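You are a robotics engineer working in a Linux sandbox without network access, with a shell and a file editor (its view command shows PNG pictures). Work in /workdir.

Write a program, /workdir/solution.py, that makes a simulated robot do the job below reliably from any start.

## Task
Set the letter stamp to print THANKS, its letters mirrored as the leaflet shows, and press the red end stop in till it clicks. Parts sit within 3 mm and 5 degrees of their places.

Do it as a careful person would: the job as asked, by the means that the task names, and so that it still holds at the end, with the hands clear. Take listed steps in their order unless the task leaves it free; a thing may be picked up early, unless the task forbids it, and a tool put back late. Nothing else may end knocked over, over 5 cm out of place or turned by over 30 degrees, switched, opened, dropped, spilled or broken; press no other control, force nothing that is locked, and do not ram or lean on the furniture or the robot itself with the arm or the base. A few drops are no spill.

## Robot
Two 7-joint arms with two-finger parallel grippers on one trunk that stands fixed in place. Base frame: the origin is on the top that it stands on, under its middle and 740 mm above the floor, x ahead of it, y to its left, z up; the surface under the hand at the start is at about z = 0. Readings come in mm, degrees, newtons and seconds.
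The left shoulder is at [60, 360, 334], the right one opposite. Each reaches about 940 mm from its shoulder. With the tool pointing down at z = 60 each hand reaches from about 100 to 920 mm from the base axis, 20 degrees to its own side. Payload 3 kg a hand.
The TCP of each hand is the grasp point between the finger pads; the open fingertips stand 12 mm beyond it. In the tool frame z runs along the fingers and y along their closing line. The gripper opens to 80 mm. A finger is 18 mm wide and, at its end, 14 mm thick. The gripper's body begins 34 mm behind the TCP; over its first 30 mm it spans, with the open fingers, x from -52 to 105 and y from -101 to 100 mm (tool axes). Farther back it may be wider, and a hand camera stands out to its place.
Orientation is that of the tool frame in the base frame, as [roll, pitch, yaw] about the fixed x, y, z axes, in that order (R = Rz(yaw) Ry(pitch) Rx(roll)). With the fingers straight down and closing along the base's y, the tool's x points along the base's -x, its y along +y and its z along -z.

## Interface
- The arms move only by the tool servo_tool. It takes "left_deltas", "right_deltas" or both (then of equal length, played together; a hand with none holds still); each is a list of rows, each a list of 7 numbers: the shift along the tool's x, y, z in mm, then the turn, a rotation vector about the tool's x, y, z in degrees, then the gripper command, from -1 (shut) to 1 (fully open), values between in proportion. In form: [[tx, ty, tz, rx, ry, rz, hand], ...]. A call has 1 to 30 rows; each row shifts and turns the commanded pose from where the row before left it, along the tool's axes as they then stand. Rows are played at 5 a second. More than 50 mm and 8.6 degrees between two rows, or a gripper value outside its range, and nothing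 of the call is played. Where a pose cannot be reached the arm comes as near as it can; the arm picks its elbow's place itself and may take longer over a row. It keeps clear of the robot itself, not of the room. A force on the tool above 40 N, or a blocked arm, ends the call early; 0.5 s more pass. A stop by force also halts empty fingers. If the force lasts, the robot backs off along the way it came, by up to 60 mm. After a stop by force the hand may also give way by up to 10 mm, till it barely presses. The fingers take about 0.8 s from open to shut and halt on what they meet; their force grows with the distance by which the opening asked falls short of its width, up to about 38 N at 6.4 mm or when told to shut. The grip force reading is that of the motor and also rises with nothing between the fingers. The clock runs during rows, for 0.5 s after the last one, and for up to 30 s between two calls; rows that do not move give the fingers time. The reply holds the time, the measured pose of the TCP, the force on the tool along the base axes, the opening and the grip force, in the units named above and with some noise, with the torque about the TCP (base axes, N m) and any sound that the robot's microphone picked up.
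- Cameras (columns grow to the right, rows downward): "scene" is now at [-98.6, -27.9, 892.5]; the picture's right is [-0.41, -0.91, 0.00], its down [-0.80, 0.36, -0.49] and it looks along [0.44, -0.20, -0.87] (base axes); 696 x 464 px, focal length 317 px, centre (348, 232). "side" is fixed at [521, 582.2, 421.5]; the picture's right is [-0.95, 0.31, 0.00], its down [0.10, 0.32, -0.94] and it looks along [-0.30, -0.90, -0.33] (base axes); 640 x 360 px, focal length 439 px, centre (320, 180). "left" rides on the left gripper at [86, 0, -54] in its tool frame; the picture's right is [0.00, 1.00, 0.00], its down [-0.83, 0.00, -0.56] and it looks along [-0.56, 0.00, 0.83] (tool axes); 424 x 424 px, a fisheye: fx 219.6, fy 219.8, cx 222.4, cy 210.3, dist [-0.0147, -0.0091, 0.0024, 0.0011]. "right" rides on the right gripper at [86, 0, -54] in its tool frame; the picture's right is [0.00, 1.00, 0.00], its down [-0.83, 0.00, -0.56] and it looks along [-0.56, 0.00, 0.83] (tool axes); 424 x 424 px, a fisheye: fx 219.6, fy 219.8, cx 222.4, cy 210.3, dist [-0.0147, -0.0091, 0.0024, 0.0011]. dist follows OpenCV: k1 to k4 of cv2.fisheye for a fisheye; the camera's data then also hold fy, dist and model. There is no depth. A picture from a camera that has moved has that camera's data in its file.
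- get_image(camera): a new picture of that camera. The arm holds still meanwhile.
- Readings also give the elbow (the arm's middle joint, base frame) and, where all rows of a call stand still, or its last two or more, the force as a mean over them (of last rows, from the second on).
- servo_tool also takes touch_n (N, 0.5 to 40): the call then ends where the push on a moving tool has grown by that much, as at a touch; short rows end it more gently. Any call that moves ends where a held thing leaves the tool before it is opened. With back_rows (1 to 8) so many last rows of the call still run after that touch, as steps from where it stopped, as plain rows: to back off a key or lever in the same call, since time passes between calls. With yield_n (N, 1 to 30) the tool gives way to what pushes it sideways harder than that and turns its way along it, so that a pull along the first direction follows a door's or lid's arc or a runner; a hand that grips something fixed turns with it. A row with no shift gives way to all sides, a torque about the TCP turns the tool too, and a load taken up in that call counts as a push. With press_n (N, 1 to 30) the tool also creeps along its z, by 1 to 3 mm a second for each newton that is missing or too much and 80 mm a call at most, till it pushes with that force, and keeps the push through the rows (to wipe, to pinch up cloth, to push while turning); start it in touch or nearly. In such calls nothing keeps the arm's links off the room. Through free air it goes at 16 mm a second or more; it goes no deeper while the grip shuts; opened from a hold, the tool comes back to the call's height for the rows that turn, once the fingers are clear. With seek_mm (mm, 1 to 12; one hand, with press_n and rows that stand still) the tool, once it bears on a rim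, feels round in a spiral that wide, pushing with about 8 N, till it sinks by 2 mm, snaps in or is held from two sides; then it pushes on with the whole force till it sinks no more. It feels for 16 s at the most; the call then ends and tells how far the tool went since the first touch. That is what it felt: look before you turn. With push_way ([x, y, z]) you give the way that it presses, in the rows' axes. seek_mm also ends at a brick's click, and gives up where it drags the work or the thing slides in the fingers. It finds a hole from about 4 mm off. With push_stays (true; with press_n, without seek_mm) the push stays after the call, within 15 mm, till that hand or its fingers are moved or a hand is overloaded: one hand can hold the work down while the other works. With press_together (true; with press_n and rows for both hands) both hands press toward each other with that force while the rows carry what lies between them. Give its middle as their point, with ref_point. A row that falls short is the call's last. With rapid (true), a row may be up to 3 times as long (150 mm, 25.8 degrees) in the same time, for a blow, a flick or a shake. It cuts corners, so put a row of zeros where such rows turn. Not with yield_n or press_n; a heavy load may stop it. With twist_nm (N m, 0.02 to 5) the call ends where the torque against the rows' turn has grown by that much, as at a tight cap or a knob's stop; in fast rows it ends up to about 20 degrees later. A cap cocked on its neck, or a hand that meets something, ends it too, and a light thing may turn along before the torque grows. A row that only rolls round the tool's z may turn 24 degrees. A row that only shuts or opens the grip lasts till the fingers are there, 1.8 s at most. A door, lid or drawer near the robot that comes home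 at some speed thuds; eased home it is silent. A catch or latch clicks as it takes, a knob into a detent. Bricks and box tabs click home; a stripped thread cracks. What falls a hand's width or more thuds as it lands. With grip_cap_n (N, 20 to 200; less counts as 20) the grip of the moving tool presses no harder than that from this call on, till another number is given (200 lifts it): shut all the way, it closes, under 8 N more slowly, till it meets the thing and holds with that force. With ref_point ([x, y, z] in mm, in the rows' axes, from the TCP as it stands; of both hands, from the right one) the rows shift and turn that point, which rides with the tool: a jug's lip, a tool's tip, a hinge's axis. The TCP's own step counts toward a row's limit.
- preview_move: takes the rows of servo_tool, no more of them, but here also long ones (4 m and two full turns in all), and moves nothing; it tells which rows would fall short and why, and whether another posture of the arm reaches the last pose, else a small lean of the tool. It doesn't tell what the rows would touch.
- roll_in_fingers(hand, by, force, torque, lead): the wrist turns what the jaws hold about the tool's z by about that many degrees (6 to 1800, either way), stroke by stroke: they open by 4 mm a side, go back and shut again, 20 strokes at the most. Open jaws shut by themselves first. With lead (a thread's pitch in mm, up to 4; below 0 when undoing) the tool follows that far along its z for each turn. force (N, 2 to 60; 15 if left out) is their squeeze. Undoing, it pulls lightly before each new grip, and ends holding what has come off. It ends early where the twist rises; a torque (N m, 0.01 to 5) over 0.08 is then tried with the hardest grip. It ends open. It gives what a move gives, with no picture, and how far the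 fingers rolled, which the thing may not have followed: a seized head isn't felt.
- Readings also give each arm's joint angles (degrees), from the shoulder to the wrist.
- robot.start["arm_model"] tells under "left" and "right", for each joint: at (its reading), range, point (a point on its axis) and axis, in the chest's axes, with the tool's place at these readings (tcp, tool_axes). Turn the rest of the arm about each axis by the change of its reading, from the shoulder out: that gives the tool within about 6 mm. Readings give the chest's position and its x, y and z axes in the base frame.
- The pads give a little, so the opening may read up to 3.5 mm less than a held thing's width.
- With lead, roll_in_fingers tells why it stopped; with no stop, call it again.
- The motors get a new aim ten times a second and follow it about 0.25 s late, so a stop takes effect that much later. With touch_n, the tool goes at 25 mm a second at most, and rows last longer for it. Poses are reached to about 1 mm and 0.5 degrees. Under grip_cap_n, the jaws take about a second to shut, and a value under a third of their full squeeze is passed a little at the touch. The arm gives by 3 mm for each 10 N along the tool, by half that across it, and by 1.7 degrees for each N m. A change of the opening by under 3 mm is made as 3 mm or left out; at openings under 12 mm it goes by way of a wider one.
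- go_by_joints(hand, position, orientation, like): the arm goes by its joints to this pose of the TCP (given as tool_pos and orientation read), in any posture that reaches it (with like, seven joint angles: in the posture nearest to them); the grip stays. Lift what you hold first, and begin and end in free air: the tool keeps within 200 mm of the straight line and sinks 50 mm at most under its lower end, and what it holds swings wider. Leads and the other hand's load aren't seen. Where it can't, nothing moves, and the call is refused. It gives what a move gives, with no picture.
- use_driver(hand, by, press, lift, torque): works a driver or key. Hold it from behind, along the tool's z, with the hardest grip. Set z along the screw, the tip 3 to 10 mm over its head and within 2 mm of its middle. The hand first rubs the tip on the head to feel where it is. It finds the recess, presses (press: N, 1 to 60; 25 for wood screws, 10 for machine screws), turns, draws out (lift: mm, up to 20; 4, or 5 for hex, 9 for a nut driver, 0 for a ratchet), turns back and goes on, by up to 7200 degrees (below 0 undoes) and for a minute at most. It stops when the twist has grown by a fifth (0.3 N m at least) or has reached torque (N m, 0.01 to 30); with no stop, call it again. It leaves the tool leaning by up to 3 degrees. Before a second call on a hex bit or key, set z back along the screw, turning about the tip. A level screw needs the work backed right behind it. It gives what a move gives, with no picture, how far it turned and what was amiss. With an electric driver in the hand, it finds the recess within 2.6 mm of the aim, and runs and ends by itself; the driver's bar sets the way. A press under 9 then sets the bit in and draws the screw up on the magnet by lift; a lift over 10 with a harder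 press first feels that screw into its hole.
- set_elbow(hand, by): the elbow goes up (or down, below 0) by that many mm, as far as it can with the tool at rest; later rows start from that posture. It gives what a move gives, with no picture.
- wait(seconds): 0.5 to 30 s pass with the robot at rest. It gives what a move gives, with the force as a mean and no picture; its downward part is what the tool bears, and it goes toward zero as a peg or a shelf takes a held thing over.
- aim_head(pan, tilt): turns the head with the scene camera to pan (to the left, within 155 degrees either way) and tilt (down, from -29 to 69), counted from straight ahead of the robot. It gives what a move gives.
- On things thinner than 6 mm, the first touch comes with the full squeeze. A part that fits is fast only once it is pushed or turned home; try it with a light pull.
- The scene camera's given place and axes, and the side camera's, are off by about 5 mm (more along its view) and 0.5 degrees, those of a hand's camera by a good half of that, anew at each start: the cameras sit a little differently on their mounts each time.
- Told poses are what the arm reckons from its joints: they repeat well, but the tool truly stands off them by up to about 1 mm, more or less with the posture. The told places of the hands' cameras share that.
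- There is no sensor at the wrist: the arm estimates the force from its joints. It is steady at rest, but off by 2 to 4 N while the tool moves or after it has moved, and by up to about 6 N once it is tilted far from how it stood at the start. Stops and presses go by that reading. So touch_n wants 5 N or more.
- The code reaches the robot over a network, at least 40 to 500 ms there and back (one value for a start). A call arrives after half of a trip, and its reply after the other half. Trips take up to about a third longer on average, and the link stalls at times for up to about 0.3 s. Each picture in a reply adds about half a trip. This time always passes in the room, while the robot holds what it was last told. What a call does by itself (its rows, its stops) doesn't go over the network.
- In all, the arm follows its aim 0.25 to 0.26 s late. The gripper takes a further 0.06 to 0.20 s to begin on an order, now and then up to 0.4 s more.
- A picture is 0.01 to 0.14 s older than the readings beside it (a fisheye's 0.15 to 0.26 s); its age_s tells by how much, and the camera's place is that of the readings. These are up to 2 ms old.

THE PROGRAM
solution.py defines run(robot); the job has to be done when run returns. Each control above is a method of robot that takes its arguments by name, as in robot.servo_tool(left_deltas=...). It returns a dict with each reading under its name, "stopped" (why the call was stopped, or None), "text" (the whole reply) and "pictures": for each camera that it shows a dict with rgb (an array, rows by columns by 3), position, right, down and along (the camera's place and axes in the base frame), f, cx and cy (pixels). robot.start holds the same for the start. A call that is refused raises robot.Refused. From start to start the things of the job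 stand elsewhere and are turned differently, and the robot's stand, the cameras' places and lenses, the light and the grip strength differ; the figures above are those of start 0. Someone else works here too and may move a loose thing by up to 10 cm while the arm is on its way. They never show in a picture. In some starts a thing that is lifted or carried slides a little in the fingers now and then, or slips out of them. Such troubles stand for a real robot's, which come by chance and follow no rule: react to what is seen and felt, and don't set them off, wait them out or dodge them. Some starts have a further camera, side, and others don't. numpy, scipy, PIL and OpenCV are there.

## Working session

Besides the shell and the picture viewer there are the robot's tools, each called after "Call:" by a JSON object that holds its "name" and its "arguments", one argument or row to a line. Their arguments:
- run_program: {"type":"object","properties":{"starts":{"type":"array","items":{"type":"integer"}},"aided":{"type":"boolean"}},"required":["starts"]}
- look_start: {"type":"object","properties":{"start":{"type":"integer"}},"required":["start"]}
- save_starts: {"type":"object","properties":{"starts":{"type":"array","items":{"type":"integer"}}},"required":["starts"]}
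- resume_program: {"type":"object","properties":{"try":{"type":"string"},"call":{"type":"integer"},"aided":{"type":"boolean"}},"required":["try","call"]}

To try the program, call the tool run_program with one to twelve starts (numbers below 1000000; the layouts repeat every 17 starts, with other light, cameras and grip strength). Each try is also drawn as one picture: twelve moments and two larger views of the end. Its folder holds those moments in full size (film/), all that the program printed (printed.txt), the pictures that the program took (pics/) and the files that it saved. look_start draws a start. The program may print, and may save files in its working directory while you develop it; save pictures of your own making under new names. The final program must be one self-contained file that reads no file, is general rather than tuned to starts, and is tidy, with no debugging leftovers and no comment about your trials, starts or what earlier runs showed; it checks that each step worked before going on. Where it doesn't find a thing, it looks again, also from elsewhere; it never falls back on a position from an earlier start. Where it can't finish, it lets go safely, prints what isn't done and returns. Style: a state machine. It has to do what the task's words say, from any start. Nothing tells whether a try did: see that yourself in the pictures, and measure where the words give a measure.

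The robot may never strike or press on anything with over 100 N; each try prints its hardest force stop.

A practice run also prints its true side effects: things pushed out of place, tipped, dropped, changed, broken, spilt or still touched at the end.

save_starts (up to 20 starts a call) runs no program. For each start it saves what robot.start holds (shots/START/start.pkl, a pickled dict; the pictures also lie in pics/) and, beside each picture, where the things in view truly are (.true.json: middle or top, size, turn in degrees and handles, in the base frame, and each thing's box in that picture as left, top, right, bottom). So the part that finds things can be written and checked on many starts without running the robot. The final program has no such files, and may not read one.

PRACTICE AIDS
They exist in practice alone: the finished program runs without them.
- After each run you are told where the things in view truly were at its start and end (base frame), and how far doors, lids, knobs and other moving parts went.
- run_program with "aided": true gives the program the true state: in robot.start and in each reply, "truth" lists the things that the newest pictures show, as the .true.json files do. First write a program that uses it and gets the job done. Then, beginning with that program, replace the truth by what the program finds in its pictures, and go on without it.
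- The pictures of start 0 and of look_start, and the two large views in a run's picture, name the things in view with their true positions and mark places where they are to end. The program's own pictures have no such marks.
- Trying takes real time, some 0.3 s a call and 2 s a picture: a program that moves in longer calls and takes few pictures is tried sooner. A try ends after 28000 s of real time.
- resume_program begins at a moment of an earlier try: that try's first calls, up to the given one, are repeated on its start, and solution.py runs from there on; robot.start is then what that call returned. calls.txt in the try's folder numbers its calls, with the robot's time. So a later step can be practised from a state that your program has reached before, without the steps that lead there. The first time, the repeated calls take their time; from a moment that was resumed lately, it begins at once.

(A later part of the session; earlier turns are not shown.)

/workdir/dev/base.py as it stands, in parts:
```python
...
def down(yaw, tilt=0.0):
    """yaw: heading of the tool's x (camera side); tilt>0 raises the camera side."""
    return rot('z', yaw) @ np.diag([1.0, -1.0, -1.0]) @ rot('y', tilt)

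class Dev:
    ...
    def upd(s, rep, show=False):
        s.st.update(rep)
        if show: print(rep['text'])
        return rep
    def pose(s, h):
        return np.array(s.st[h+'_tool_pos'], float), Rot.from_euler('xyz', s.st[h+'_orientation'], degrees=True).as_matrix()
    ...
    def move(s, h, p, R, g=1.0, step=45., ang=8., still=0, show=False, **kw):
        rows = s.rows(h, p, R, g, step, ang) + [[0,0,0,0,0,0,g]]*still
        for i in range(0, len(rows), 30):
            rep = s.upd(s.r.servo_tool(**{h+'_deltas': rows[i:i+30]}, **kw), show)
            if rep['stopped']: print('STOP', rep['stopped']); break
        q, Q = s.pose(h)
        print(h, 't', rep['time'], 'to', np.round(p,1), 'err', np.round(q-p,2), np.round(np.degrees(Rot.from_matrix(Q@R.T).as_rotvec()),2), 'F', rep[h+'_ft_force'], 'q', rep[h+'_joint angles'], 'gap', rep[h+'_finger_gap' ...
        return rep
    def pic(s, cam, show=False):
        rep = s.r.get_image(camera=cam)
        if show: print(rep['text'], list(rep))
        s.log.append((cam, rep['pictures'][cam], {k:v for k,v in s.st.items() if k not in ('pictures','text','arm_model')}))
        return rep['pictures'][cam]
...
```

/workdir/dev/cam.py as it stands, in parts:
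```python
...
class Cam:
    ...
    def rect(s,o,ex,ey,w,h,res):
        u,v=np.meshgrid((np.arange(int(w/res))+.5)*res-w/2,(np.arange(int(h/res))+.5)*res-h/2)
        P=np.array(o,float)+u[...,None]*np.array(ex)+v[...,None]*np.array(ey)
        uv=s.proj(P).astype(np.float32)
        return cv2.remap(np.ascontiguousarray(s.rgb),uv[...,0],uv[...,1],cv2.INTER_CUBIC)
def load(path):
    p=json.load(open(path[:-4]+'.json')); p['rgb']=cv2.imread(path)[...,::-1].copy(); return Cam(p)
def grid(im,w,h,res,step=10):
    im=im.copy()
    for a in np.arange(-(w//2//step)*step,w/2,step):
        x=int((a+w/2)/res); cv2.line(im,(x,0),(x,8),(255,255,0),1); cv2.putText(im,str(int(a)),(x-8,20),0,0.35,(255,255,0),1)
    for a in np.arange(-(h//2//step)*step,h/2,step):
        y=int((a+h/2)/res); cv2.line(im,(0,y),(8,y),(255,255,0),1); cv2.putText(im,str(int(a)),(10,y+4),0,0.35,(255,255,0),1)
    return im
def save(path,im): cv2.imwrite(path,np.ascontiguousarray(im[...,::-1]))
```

View /workdir/v/a.png

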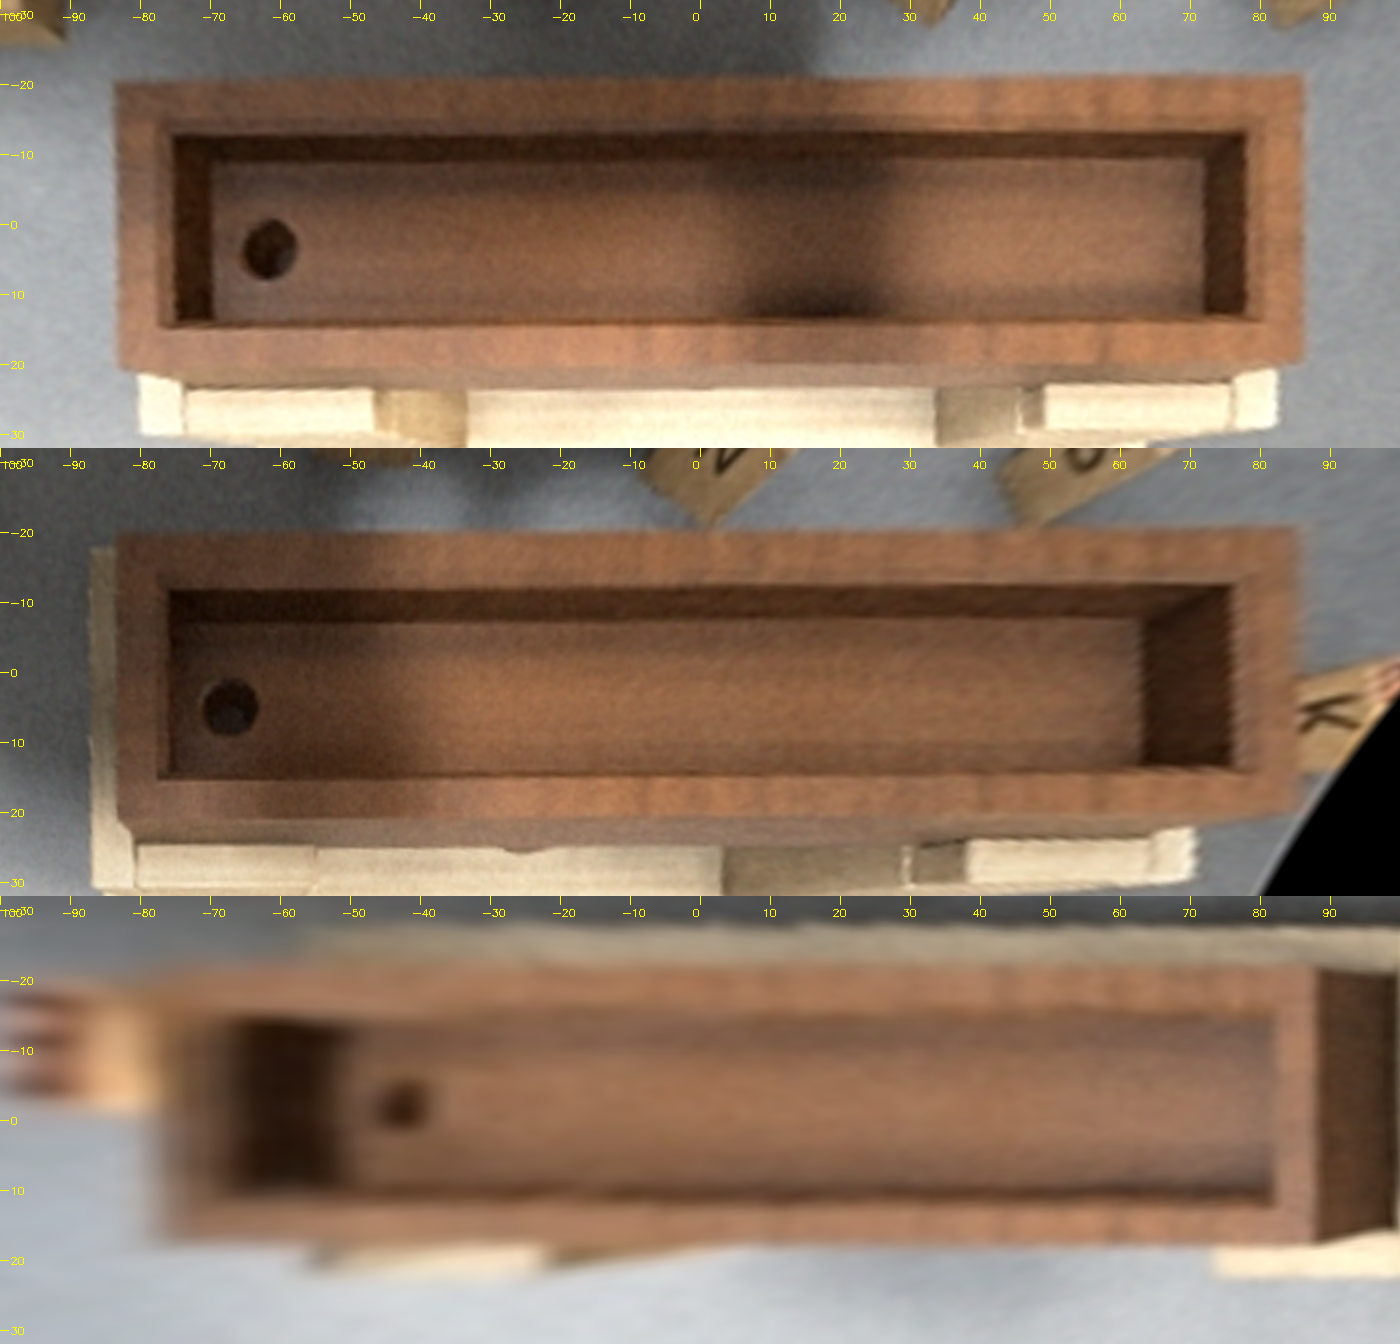

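```bash
cd /workdir; python3 -c "
import sys; sys.path.insert(0,'dev')
from cam import *
ims=[]
for s,c,oy in [(0,'right',-172),(2,'right',-172),(10,'right',-472),(0,'scene',-172)]:
    ims.append(grid(load(f'shots/{s}/pics/000_{c}.png').rect([325,oy,0],[0,-1,0],[-1,0,0],1050,1050,1.5),1050,1050,1.5,50))
save('v/a.png',np.vstack([np.hstack(ims[:2]),np.hstack(ims[2:])]))
"
```

```text
(no output)
```

View /workdir/v/a.png

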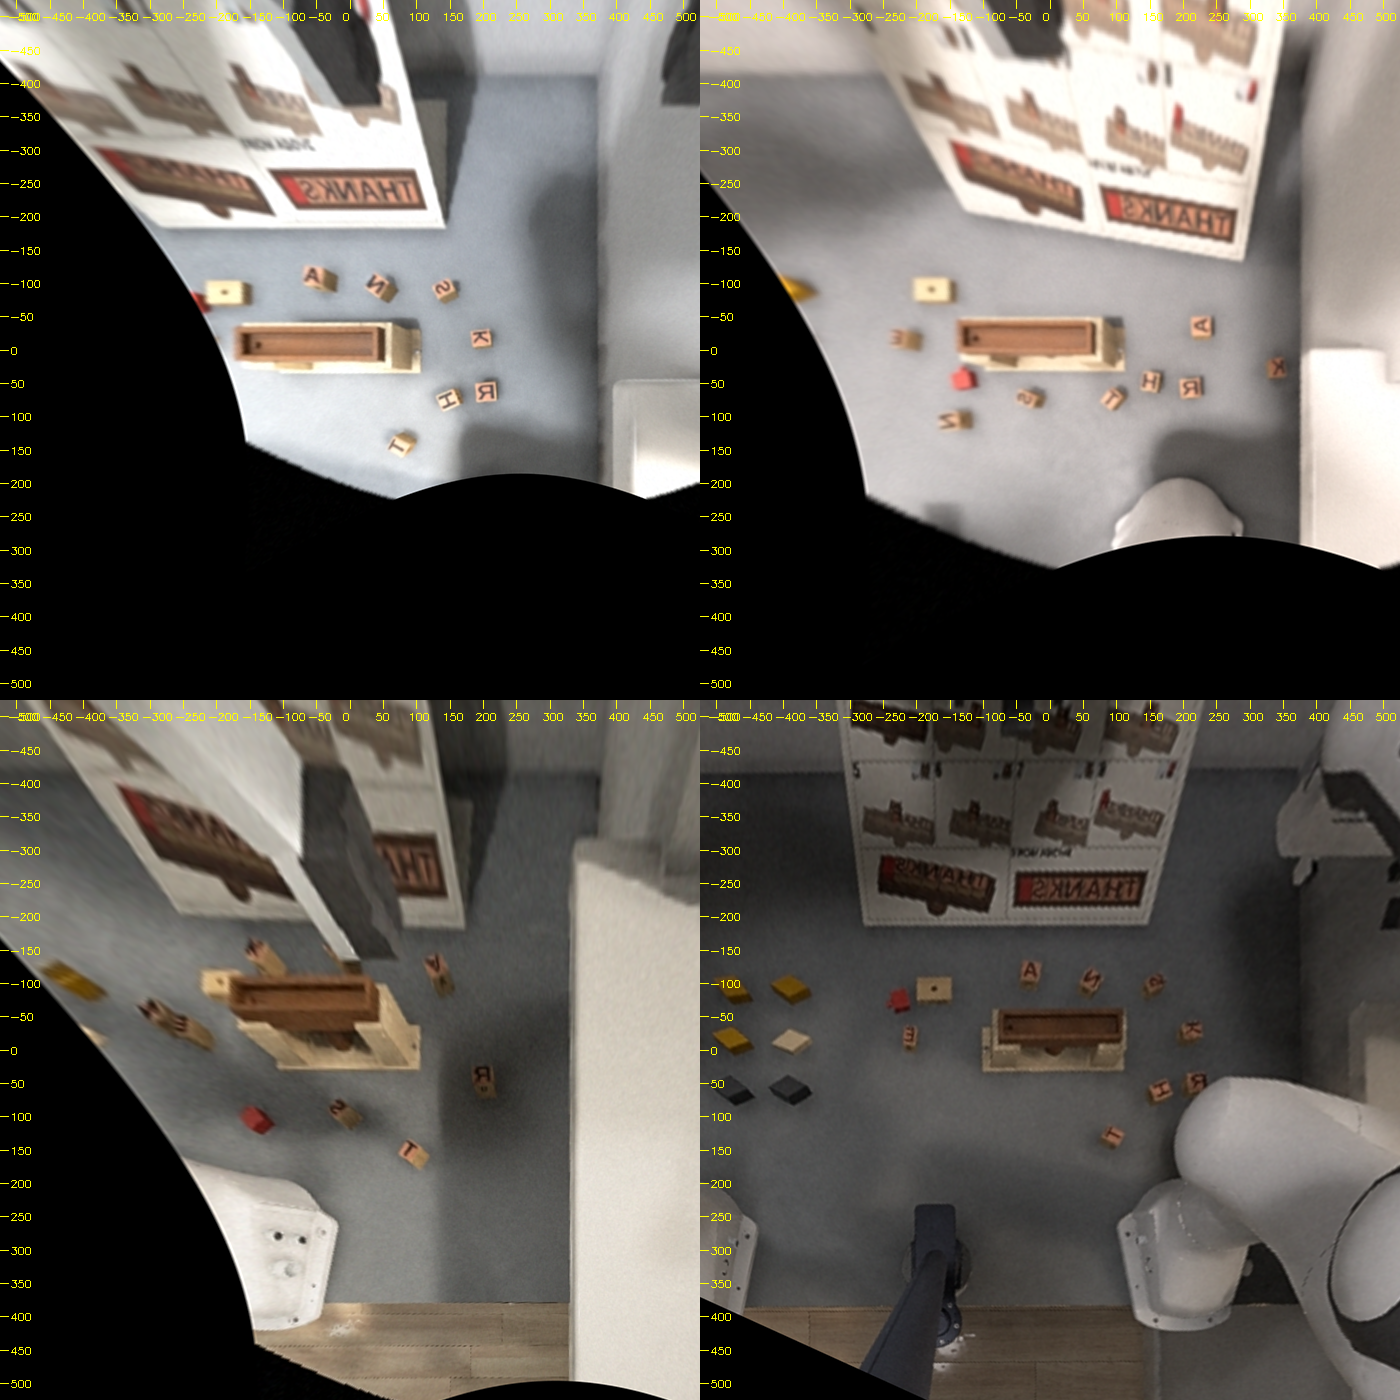

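```bash
cd /workdir
cat > dev/kin.py <<'EOF'
import numpy as np
DH = [(0,0,334),(0,-90,0),(0,90,316),(82.5,90,0),(-82.5,-90,384),(0,90,0),(88,90,207)]
SIGN = {'left':np.array([-1,1,-1,-1,-1,-1,-1.]),'right':np.array([1,1,1,-1,1,-1,1.])}
OFF = {'left':np.array([0,0,0,0,0,180,-45.]),'right':np.array([0,0,0,0,0,180,45.])}
BASE={'left':np.array([60,360,0.]),'right':np.array([60,-360,0.])}
def link(i,a):
    A,al,d=DH[i]; ca,sa=np.cos(np.radians(al)),np.sin(np.radians(al)); c,s=np.cos(a),np.sin(a)
    T=np.zeros(np.shape(a)+(4,4))
    T[...,0,0]=c;T[...,0,1]=-s;T[...,0,3]=A
    T[...,1,0]=s*ca;T[...,1,1]=c*ca;T[...,1,2]=-sa;T[...,1,3]=-sa*d
    T[...,2,0]=s*sa;T[...,2,1]=c*sa;T[...,2,2]=ca;T[...,2,3]=ca*d;T[...,3,3]=1
    return T
def fk(h,q):
    a=np.radians(np.array(q)*SIGN[h]+OFF[h]); T=np.eye(4); T[:3,3]=BASE[h]; out=[]
    for i in range(7):
        T=T@link(i,a[...,i]); out.append(T)
    return out
EOF
python3 -c "
import sys,pickle; sys.path.insert(0,'dev')
from kin import *
from scipy.spatial.transform import Rotation as Rot
L=pickle.load(open('runs/003_start0/log.pkl','rb'))
for c,p,st in L[::2]:
  for h in ['left','right']:
    F=fk(h,st[h+'_joint angles']); T=F[-1]
    R=Rot.from_euler('xyz',st[h+'_orientation'],degrees=True).as_matrix()
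    print(h,(T[:3,3]-st[h+'_tool_pos']).round(1),np.degrees(Rot.from_matrix(T[:3,:3].T@R).as_rotvec()).round(1),(F[3][:3,3]-st[h+'_elbow']).round(1), (R.T@(p['position']-st[h+'_tool_pos'])).round(2) if c==h else '', (R.T@p['along']).round(4) if c==h else '')
"
```

```text
left [-0.2 -0.1 -0. ] [  -0.    0. -135.] [-0.6 -0.4  0.1] [ 84.81  -0.1  -53.95] [-5.626e-01 -3.000e-04  8.268e-01]
right [-0.1 -0.4 -0. ] [-0.000e+00  1.000e-01  1.349e+02] [-0.2  0.1  0.1]  
left [-0.8 -0.4 -0.5] [-1.000e-01 -1.000e-01 -1.351e+02] [ 0.3 -0.1 -0.1] [ 84.63   0.51 -54.42] [-0.5619  0.0012  0.8272]
right [-0.  -0.1  0.1] [-0.000e+00  1.000e-01  1.349e+02] [-0.3 -0.2  0.1]  
left [-0.3 -0.  -0.3] [-1.00e-01  1.00e-01 -1.35e+02] [-0.4  0.   0.1] [ 8.510e+01  2.000e-02 -5.375e+01] [-5.631e-01  4.000e-04  8.264e-01]
right [-0.   0.1  0.1] [-0.00e+00  1.00e-01  1.35e+02] [-0.3 -0.2  0.1]  
left [-0.5 -0.2  0.2] [   0.     0.  -135.1] [-0.5 -0.4  0.1] [ 8.51e+01 -1.00e-02 -5.41e+01] [-0.5624  0.001   0.8269]
right [-0.1 -0.4  0.1] [-0.000e+00  1.000e-01  1.349e+02] [-0.2  0.1  0.1]  
left [-0.   0.2  0.1] [  -0.    -0.  -134.9] [-0.4 -0.2  0.1]  
right [0.1 0.1 0.1] [-0.00e+00  1.00e-01  1.35e+02] [-0.3 -0.2  0.1]  
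left [ 0.  -0.5  0.2] [ 0.000e+00  1.000e-01 -1.349e+02] [0.1 0.3 0. ] [ 86.01   1.34 -53.9 ] [-0.5622  0.001   0.827 ]
right [0.1 0.1 0.1] [-0.00e+00  1.00e-01  1.35e+02] [-0.3 -0.2  0.1]  
left [-0.2 -0.2  0.1] [  -0.    -0.  -134.9] [ 0.1  0.2 -0.1] [ 86.25   1.33 -53.94] [-0.5616  0.0017  0.8274]
right [0.1 0.1 0.1] [-0.000e+00  1.000e-01  1.349e+02] [-0.3 -0.2  0.1]  
left [-0.1  0.4 -0.5] [-0.000e+00 -1.000e-01 -1.349e+02] [-0.3 -0.3 -0.6]  
right [0.3 0.2 0.4] [  0.   0. 135.] [ 0.1 -0.5  0.3] [ 87.31  -0.96 -54.75] [-0.5625  0.0011  0.8267]
left [-0.1 -0.3 -0.1] [-1.00e-01 -0.00e+00 -1.35e+02] [ 0.  -0.2  0.2] [ 84.99  -0.16 -53.85] [-5.622e-01  1.000e-04  8.270e-01]
right [0.3 0.1 0.4] [  0.   0. 135.] [ 0.1 -0.5  0.3]  
```

```bash
cd /workdir; sed -i "s/180,-45.\]/180,180.]/; s/180,45.\]/180,180.]/" dev/kin.py; cat >> dev/kin.py <<'EOF'
LIM=np.array([[-164,164],[-99,99],[-164,164],[6,174],[-164,164],[-33,179],[-209,119.]])
def ik(h,p,R,q7):
    """all postures for the wrist rolls q7"""
    q7=np.asarray(q7,float); a7=np.radians(q7*SIGN[h][6]+OFF[h][6])
    T=np.eye(4); T[:3,:3]=R; T[:3,3]=np.array(p)-BASE[h]-[0,0,334]
    T6=T@np.linalg.inv(link(6,a7)); R6=T6[:,:3,:3]; d=T6[:,:3,3]; D=np.linalg.norm(d,axis=1)
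    l1,l2=np.hypot(316,82.5),np.hypot(384,82.5)
    with np.errstate(invalid='ignore'):
        a4=np.arccos((l1*l1+l2*l2-D*D)/(2*l1*l2))-np.pi-np.arctan2(82.5,316)-np.arctan2(82.5,384)
        T24=link(2,np.zeros_like(a4))@link(3,a4); T25=T24@link(4,np.zeros_like(a4))
        d5=np.einsum('nji,nj->ni',T25[:,:3,:3],T25[:,:3,3])
        d6=np.einsum('nji,nj->ni',R6,d)
        out=[]
        for sg in (1,-1):
            a6=np.arctan2(d6[:,0],d6[:,1])+sg*np.arccos(d5[:,2]/np.hypot(d6[:,0],d6[:,1]))
            R5=R6@link(5,a6)[:,:3,:3].transpose(0,2,1)
            e=np.einsum('nji,nj->ni',R5,d)
            a5=np.arctan2(d5[:,1],d5[:,0])-np.arctan2(e[:,1],e[:,0])
            R3=R5@(link(3,a4)@link(4,a5))[:,:3,:3].transpose(0,2,1)
            for s2 in (1,-1):
                a=np.stack([np.arctan2(s2*R3[:,1,2],s2*R3[:,0,2]),s2*np.arccos(np.clip(R3[:,2,2],-1,1)),np.arctan2(s2*R3[:,2,1],-s2*R3[:,2,0]),a4,a5,a6,a7],1)
                q=(np.degrees(a)-OFF[h])*SIGN[h]; mid=LIM.mean(1)
                out.append((q-mid+180)%360-180+mid)
    q=np.concatenate(out)
    return q[np.all((q>LIM[:,0])&(q<LIM[:,1]),1)]
EOF
python3 -c "
import sys,pickle; sys.path.insert(0,'dev')
from kin import *
from base import *
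np.set_printoptions(suppress=True,precision=1,linewidth=150)
for h,q in [('left',[24.2, 33.3, 37.4, 111.8, -28.2, 44.6, 77.8]),('right',[-23.0, -34.6, 15.1, 171.5, 62.0, 72.9, -138.5])]:
    T=fk(h,q)[-1]; print(ik(h,T[:3,3],T[:3,:3],[q[6]]))
for h,p,R in [('left',[325,-238,90],down(90)),('left',[325,-102,88],down(90,70)),('right',[325,-238,90],down(90)),('right',[275,-288,90],down(90)),('right',[325,-538,90],down(90)),('right',[325,-402,88],down(90,70)),('right',[325,-402,88],down(-90,-60)),('left',[325,-402,88],down(-90,-70))]:
    q=ik(h,p,R,np.arange(-205,119,10)); print(h,p,len(q)); print(q[::3])
"
```

```text
[[  24.2   33.3   37.4  111.8  -28.2   44.6   77.8]
 [-155.8  -33.3 -142.6  111.8  -28.2   44.6   77.8]]
[[ -23.   -34.6   15.1  171.5   62.    72.9 -138.5]]
left [325, -238, 90] 12
[[113.3  56.7 -56.   99.2  56.   56.7 -55. ]
 [ 67.9  36.9  -1.9 103.    1.8  40.1 -25. ]
 [ 22.   53.   51.3  99.7 -50.8  53.6   5. ]
 [-96.3 -38.8 160.9 102.5  17.9  41.7 -35. ]]
left [325, -102, 88] 12
[[107.6  90.9 -72.5  65.1  29.9 121.6 -55. ]
 [ 79.2  63.1 -15.2  66.6 -12.9 116.4 -25. ]
 [ 35.7  86.2  69.4  60.  -71.1 144.2   5. ]
 [-87.8 -68.8 143.8  67.    1.  115.2 -35. ]]
right [325, -238, 90] 29
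[[ -89.2   20.    96.1  170.1  -59.9   23.1 -205. ]
 [ 139.    19.4  -96.6  170.2   59.1   22.6   75. ]
 [  90.8  -20.   -83.9  170.1  -59.9   23.1 -205. ]
 [ -41.   -19.4   83.4  170.2   59.1   22.6   75. ]
 [  79.9   26.4  -67.5  150.  -126.1  -30.6 -125. ]
 [  56.    16.6  -38.2  145.2 -154.1  -23.8  -95. ]
 [  -7.1   16.7   38.9  145.2  153.6  -23.9  -35. ]
 [ -30.8   26.7   67.9  150.2  125.5  -30.8   -5. ]
 [-115.1  -18.7  130.8  146.5 -145.1  -25.1 -105. ]
 [ 156.2  -22.  -120.6  148.2  135.3  -27.3  -15. ]]
right [275, -288, 90] 24
[[  88.5   23.6  -85.4  164.2 -118.7  -27.1 -145. ]
 [  73.6   12.1  -66.   158.7 -145.3  -19.6 -115. ]
 [ -21.     8.9   46.5  156.7  159.1  -18.3  -45. ]
 [ -44.5   15.7   76.4  160.8  134.3  -21.5  -15. ]
 [ -91.5  -23.6   94.6  164.2 -118.7  -27.1 -145. ]
 [-106.4  -12.1  114.   158.7 -145.3  -19.6 -115. ]
 [ 159.    -8.9 -133.5  156.7  159.1  -18.3  -45. ]
 [ 135.5  -15.7 -103.6  160.8  134.3  -21.5  -15. ]]
right [325, -538, 90] 32
[[  70.8   44.4  -84.7  163.    78.1   45.4    5. ]
 [  78.1    7.8 -103.   168.8   30.8   15.    35. ]
 [-139.9   11.6   94.2  167.7  -42.    17.5   85. ]
 [-109.2  -44.4   95.3  163.    78.1   45.4    5. ]
 [-101.9   -7.8   77.   168.8   30.8   15.    35. ]
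 [  10.1   -3.9  -47.8  170.   -13.    13.    65. ]
 [  43.   -19.5  -92.1  165.8  -56.6   23.5   95. ]
 [   5.5   22.7  -48.5  141.5 -142.3  -28.2 -165. ]
 [ -53.1   18.2   23.6  138.9  162.9  -25.3 -105. ]
 [ -79.5   25.4   56.2  142.9  134.8  -30.2  -75. ]
 [ 108.6  -22.  -133.8  141.2  144.5  -27.7  -85. ]]
right [325, -402, 88] 21
[[  40.9   69.5  -71.2  146.2   77.8  131.1  -15. ]
 [ -73.9   22.4   31.8  152.6   39.7   68.1   15. ]
 [-116.8   49.8   61.   155.3    2.7   55.2   45. ]
 [-134.4   80.1   61.3  153.2  -34.4   64.5   75. ]
 [-159.9  -35.3  125.4  148.6   64.    99.    -5. ]
 [  70.8  -40.8 -121.7  154.9   15.2   56.8   35. ]
 [  51.5  -68.8 -118.2  154.4  -22.1   58.7   65. ]]
right [325, -402, 88] 19
[[  40.5   42.1  -70.1  152.7   71.1   99.9 -185. ]
 [ -99.9   23.8   58.4  158.5   30.9   54.  -155. ]
 [-122.7   50.3   66.8  159.9   -8.5   48.1 -125. ]
 [-138.2   83.4   64.   156.4  -47.6   65.1  -95. ]
 [  80.1  -23.8 -121.6  158.5   30.9   54.  -155. ]
 [  57.3  -50.3 -113.2  159.9   -8.5   48.1 -125. ]
 [  41.8  -83.4 -116.   156.4  -47.6   65.1  -95. ]]
left [325, -402, 88] 0
[]
```

```bash
cd /workdir; cat > dev/e2.py <<'EOF'
def run(robot):
    d = Dev(robot)
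    np.set_printoptions(suppress=True,precision=2,linewidth=200)
    def gj(h,p,R,show=False,q=None):
        cur=np.array(d.st[h+'_joint angles'])
        if q is None:
            Q=ik(h,p,R,np.arange(-205,119,2.)); q=Q[np.argmin(((Q-cur)**2).sum(1)+0.5*Q[:,2]**2)]
        t0=d.st['time']
        try:
            rep=d.upd(robot.go_by_joints(hand=h,position=list(map(float,p)),orientation=list(map(float,Rot.from_matrix(R).as_euler('xyz',degrees=True))),like=list(map(float,q))))
        except robot.Refused as e:
            print('REFUSED',e); return
        a,A=d.pose(h)
        print('GJ',h,'dt',round(rep['time']-t0,1),'dq',np.abs(q-cur).max().round(),'err',a-p,np.degrees(Rot.from_matrix(A@R.T).as_rotvec()),'qerr',np.array(rep[h+'_joint angles'])-q, '|', rep['text'].split('\n')[-1])
    def rel(h,dp,g,n=1,still=0,**kw):
        p0,R=d.pose(h)
        rows=[[*map(float,R.T@np.array(dp)/n),0,0,0,g]]*n+[[0,0,0,0,0,0,g]]*still
        rep=d.upd(robot.servo_tool(**{h+'_deltas':rows},**kw)); p1,R1=d.pose(h)
        print('REL',dp,kw,'t',rep['time'],'moved',p1-p0,'at',p1,'rot',np.degrees(Rot.from_matrix(R1@R.T).as_rotvec()),'F',rep[h+'_ft_force'],'gap',rep[h+'_finger_gap'],rep[h+'_grip_force'],'|',[l for l in rep['text'].split('\n')[20:] if 'stops so far' not in l and 'head' not in l and 'chest' not in l and 'allow' not in l])
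        return rep
    try:
        q=np.array([0,-35,0,95,0,100,0.]); T=fk('right',q)[-1]
        gj('right',T[:3,3],T[:3,:3],q=q); d.pic('scene')
        L='left'
        gj(L,np.array([400,-137,200.]),down(84)); d.pic(L)
        for dp in [[0,0,0],[0,0,0],[0.3,0,0],[0.3,0,0],[0.3,0,0],[0,0.5,0],[0,-0.5,0],[0,0,-1],[-1,0,0],[2,0,0]]: rel(L,dp,1.0)
        rel(L,[0,0,0],0.0,still=5)
        for (x,y,hd,ys) in [(427,-137,84,-172-76.3+20+24+13),(414,-225,54,-172-76.3+20+24+26+12.5)]:
            gj(L,np.array([x,y,110.]),down(hd)); d.pic(L)
            d.move(L,[x,y,55],down(hd),g=0.0,step=20,still=1); d.pic(L)
            d.move(L,[x,y,26],down(hd),g=0.0,step=10,still=1); d.pic(L)
            rel(L,[0,0,0],-1.0); d.pic(L)
            rel(L,[0,0,95],-1.0,n=4); d.pic(L)
            gj(L,np.array([325,ys+4,120.]),down(90)); d.pic(L)
            rel(L,np.array([325,ys+4,106])-d.pose(L)[0],-1.0,n=2,still=1); d.pic(L)
            rel(L,[0,0,-22],-1.0,n=11,touch_n=6); d.pic(L); d.pic('side')
            rel(L,[0,0,0],-1.0,still=2)
            rel(L,[0,0,1],-1.0)
            rel(L,[0,-4,0],-1.0,n=4,still=2); d.pic(L)
            rel(L,[0,0,0],0.0,still=1)
            rel(L,[0,0,35],0.0,n=2); d.pic(L)
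        gj(L,np.array([396.1,46.4,110]),down(-75,-10)); d.pic(L)
        d.move(L,[396.1,46.4,45],down(-75,-10),g=0.0,step=20,still=1); d.pic(L)
        d.move(L,[396.1,46.4,15],down(-75,-10),g=0.0,step=10,still=1); d.pic(L); d.pic('side')
        rel(L,[0,0,0],-1.0); d.pic(L)
        rel(L,[0,0,120],-1.0,n=4); d.pic(L)
        gj(L,np.array([325,-96.8,135]),down(90,80)); d.pic(L); d.pic('side')
        rel(L,np.array([325,-96.8,108])-d.pose(L)[0],-1.0,n=3,still=1); d.pic(L)
        rel(L,[0,0,-25],-1.0,n=13,touch_n=6); d.pic(L); d.pic('side'); d.pic('scene')
        rel(L,[0,0,0],-1.0,still=2)
        rel(L,[0,0,0],0.0,still=1); d.pic(L)
        rel(L,[0,20,35],0.0,n=3); d.pic(L)
        gj(L,np.array([325,-101,135]),down(90)); d.pic(L)
        rel(L,[0,0,0],-1.0)
        rel(L,[0,0,-40],-1.0,n=13,touch_n=5); d.pic(L); d.pic('side')
        for i in range(12):
            rep=rel(L,[0,0,-1],-1.0,still=2)
            if rep[L+'_ft_force'][2]>30: break
        d.pic(L); d.pic('side')
        rel(L,[0,0,40],-1.0,n=4); rel(L,[0,0,0],1.0); d.pic(L); d.pic('side')
        gj(L,np.array([370,-150,140]),down(180)); d.pic(L)
    finally:
        d.save()
EOF
cat dev/base.py dev/kin.py dev/e2.py > solution.py
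```

```text
(no output)
```

Call:
{"name": "run_program", "arguments": {
  "starts": [0]
}}

```text
start 0: the program ran to its end; ended at 102 s after 114 calls; force stops 2, the hardest at 64 N; side effects: none; picture: runs/004_start0/film.png
truly, at the start (base frame, mm): letter t block middle [189.0, -255.0, 15.0], turned -29.0 degrees; letter h block middle [254.0, -324.0, 15.0], turned -157.0 degrees; letter a block middle [427.0, -137.0, 15.0], turned -96.0 degrees; letter n block middle [414.0, -225.0, 15.0], turned 54.0 degrees; letter k block middle [340.0, -370.0, 15.0], turned 7.0 degrees; letter s block middle [410.0, -317.0, 15.0], turned 27.0 degrees; end stop middle [393.0, 58.0, 8.0], turned 105.0 degrees; letter r block middle [265.0, -377.0, 15.0], turned -86.0 degrees; stamp leaflet middle [605.0, -103.0, 133.0], turned -90.0 degrees; stamp holder middle [325.0, -172.0, 41.0], turned -90.0 degrees; letter e block middle [335.0, 38.0, 15.0], turned -96.0 degrees
truly, at the end (base frame, mm): letter t block middle [189.0, -255.0, 15.0], turned -29.0 degrees; letter h block middle [254.0, -324.0, 15.0], turned -157.0 degrees; letter a block middle [427.0, -137.0, 15.0], turned -96.0 degrees; letter n block middle [325.0, -173.0, 79.0], turned 89.0 degrees; letter k block middle [340.0, -370.0, 15.0], turned 7.0 degrees; letter s block middle [410.0, -317.0, 15.0], turned 27.0 degrees; end stop middle [183.0, 68.0, 8.0], turned -165.0 degrees; stamp holder middle [325.0, -172.0, 41.0], turned -90.0 degrees; letter e block middle [335.0, 38.0, 15.0], turned -96.0 degrees; stamp leaflet middle [605.0, -103.0, 133.0], turned -90.0 degrees; letter r block middle [265.0, -377.0, 15.0], turned -86.0 degrees; gold diamond middle [410.0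, 213.0, 13.0], turned -96.0 degrees; beige diamond middle [335.0, 213.0, 8.0], turned -83.0 degrees; black diamond middle [260.0, 213.0, 17.0], turned -88.0 degrees
4, 2.5] gap 40.3 0.1 | ['heard: thud']
REL [0, 20, 35] {} t 74.8 moved [ 0.  20.3 35. ] at [325.7 -76.9 166.1] rot [ 0.    0.02 -0.  ] F [0.4, -2.5, 2.0] gap 40.3 0.1 | []
GJ left dt 3.0 dq 92.0 err [ 0.1 -0.3  0. ] [-0.1 -0.1 -0.1] qerr [-1.57  0.02  1.57  0.01 -0.77 -0.17  0.4 ] | stops so far: 2, the hardest at 64 N
REL [0, 0, 0] {} t 79.0 moved [ 0.  -0.1  0. ] at [ 325.1 -101.4  135. ] rot [0. 0. 0.] F [-0.8, -1.7, -0.3] gap 0.0 28.1 | []
REL [0, 0, -40] {'touch_n': 5} t 82.2 moved [  0.1   0.4 -40.1] at [ 325.2 -101.    94.9] rot [0. 0. 0.] F [0.6, -1.4, 1.6] gap 0.0 27.9 | []
REL [0, 0, -1] {} t 83.5 moved [ 0.1 -0.2 -0.9] at [ 325.3 -101.2   94. ] rot [0. 0. 0.] F [0.2, -1.3, 0.9] gap 0.0 27.8 | []
REL [0, 0, -1] {} t 84.6 moved [ 0.   0.  -1.1] at [ 325.3 -101.2   92.9] rot [0. 0. 0.] F [0.3, -1.5, 0.9] gap 0.0 27.9 | []
REL [0, 0, -1] {} t 85.8 moved [ 0.  0. -1.] at [ 325.3 -101.2   91.9] rot [0. 0. 0.] F [0.3, -0.9, 1.0] gap 0.0 27.8 | []
REL [0, 0, -1] {} t 86.9 moved [ 0.1  0.2 -0.9] at [ 325.4 -101.    91. ] rot [0. 0. 0.] F [1.3, -1.0, 0.7] gap 0.0 28.3 | []
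REL [0, 0, -1] {} t 88.1 moved [ 0.   0.  -1.1] at [ 325.4 -101.    89.9] rot [0. 0. 0.] F [0.9, -1.3, 0.7] gap 0.0 28.2 | []
REL [0, 0, -1] {} t 89.2 moved [-0.1  0.  -1.2] at [ 325.3 -101.    88.7] rot [0. 0. 0.] F [1.3, -1.3, 0.4] gap 0.0 27.6 | []
REL [0, 0, -1] {} t 90.4 moved [-0.1 -0.1 -0.9] at [ 325.2 -101.1   87.8] rot [0. 0. 0.] F [0.8, -1.0, 0.1] gap 0.0 27.8 | []
REL [0, 0, -1] {} t 91.6 moved [ 0.  -0.1 -0.3] at [ 325.2 -101.2   87.5] rot [ 0.   0.1 -0. ] F [0.9, -1.4, 1.8] gap 0.0 27.8 | []
REL [0, 0, -1] {} t 92.7 moved [0. 0. 0.] at [ 325.2 -101.2   87.5] rot [ 0.1 -0.   0. ] F [0.0, 0.1, 5.2] gap 0.0 28.0 | []
REL [0, 0, -1] {} t 93.9 moved [0. 0. 0.] at [ 325.2 -101.2   87.5] rot [0. 0. 0.] F [-0.7, 0.9, 7.6] gap 0.0 28.5 | []
REL [0, 0, -1] {} t 95.0 moved [ 0.   0.  -0.1] at [ 325.2 -101.2   87.4] rot [0. 0. 0.] F [-1.1, 1.8, 10.1] gap 0.0 27.9 | []
REL [0, 0, -1] {} t 96.2 moved [0. 0. 0.] at [ 325.2 -101.2   87.4] rot [0. 0. 0.] F [-1.6, 2.6, 12.3] gap 0.0 28.1 | []
REL [0, 0, 40] {} t 97.7 moved [ 0.   0.9 35.2] at [ 325.2 -100.3  122.6] rot [-0.1 -0.1  0. ] F [0.4, -1.2, 0.5] gap 0.0 28.0 | []
REL [0, 0, 0] {} t 99.2 moved [-0.4 -0.9  0. ] at [ 324.8 -101.2  122.6] rot [0. 0. 0.] F [1.1, -0.9, 0.9] gap 80.0 0.1 | []
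GJ left dt 2.9 dq 83.0 err [ 0.5  0.3 -0.1] [-0.2  0.  -0.1] qerr [-0.05 -0.05  0.02  0.15  0.2  -0.19 -0.3 ] | stops so far: 2, the hardest at 64 N
```

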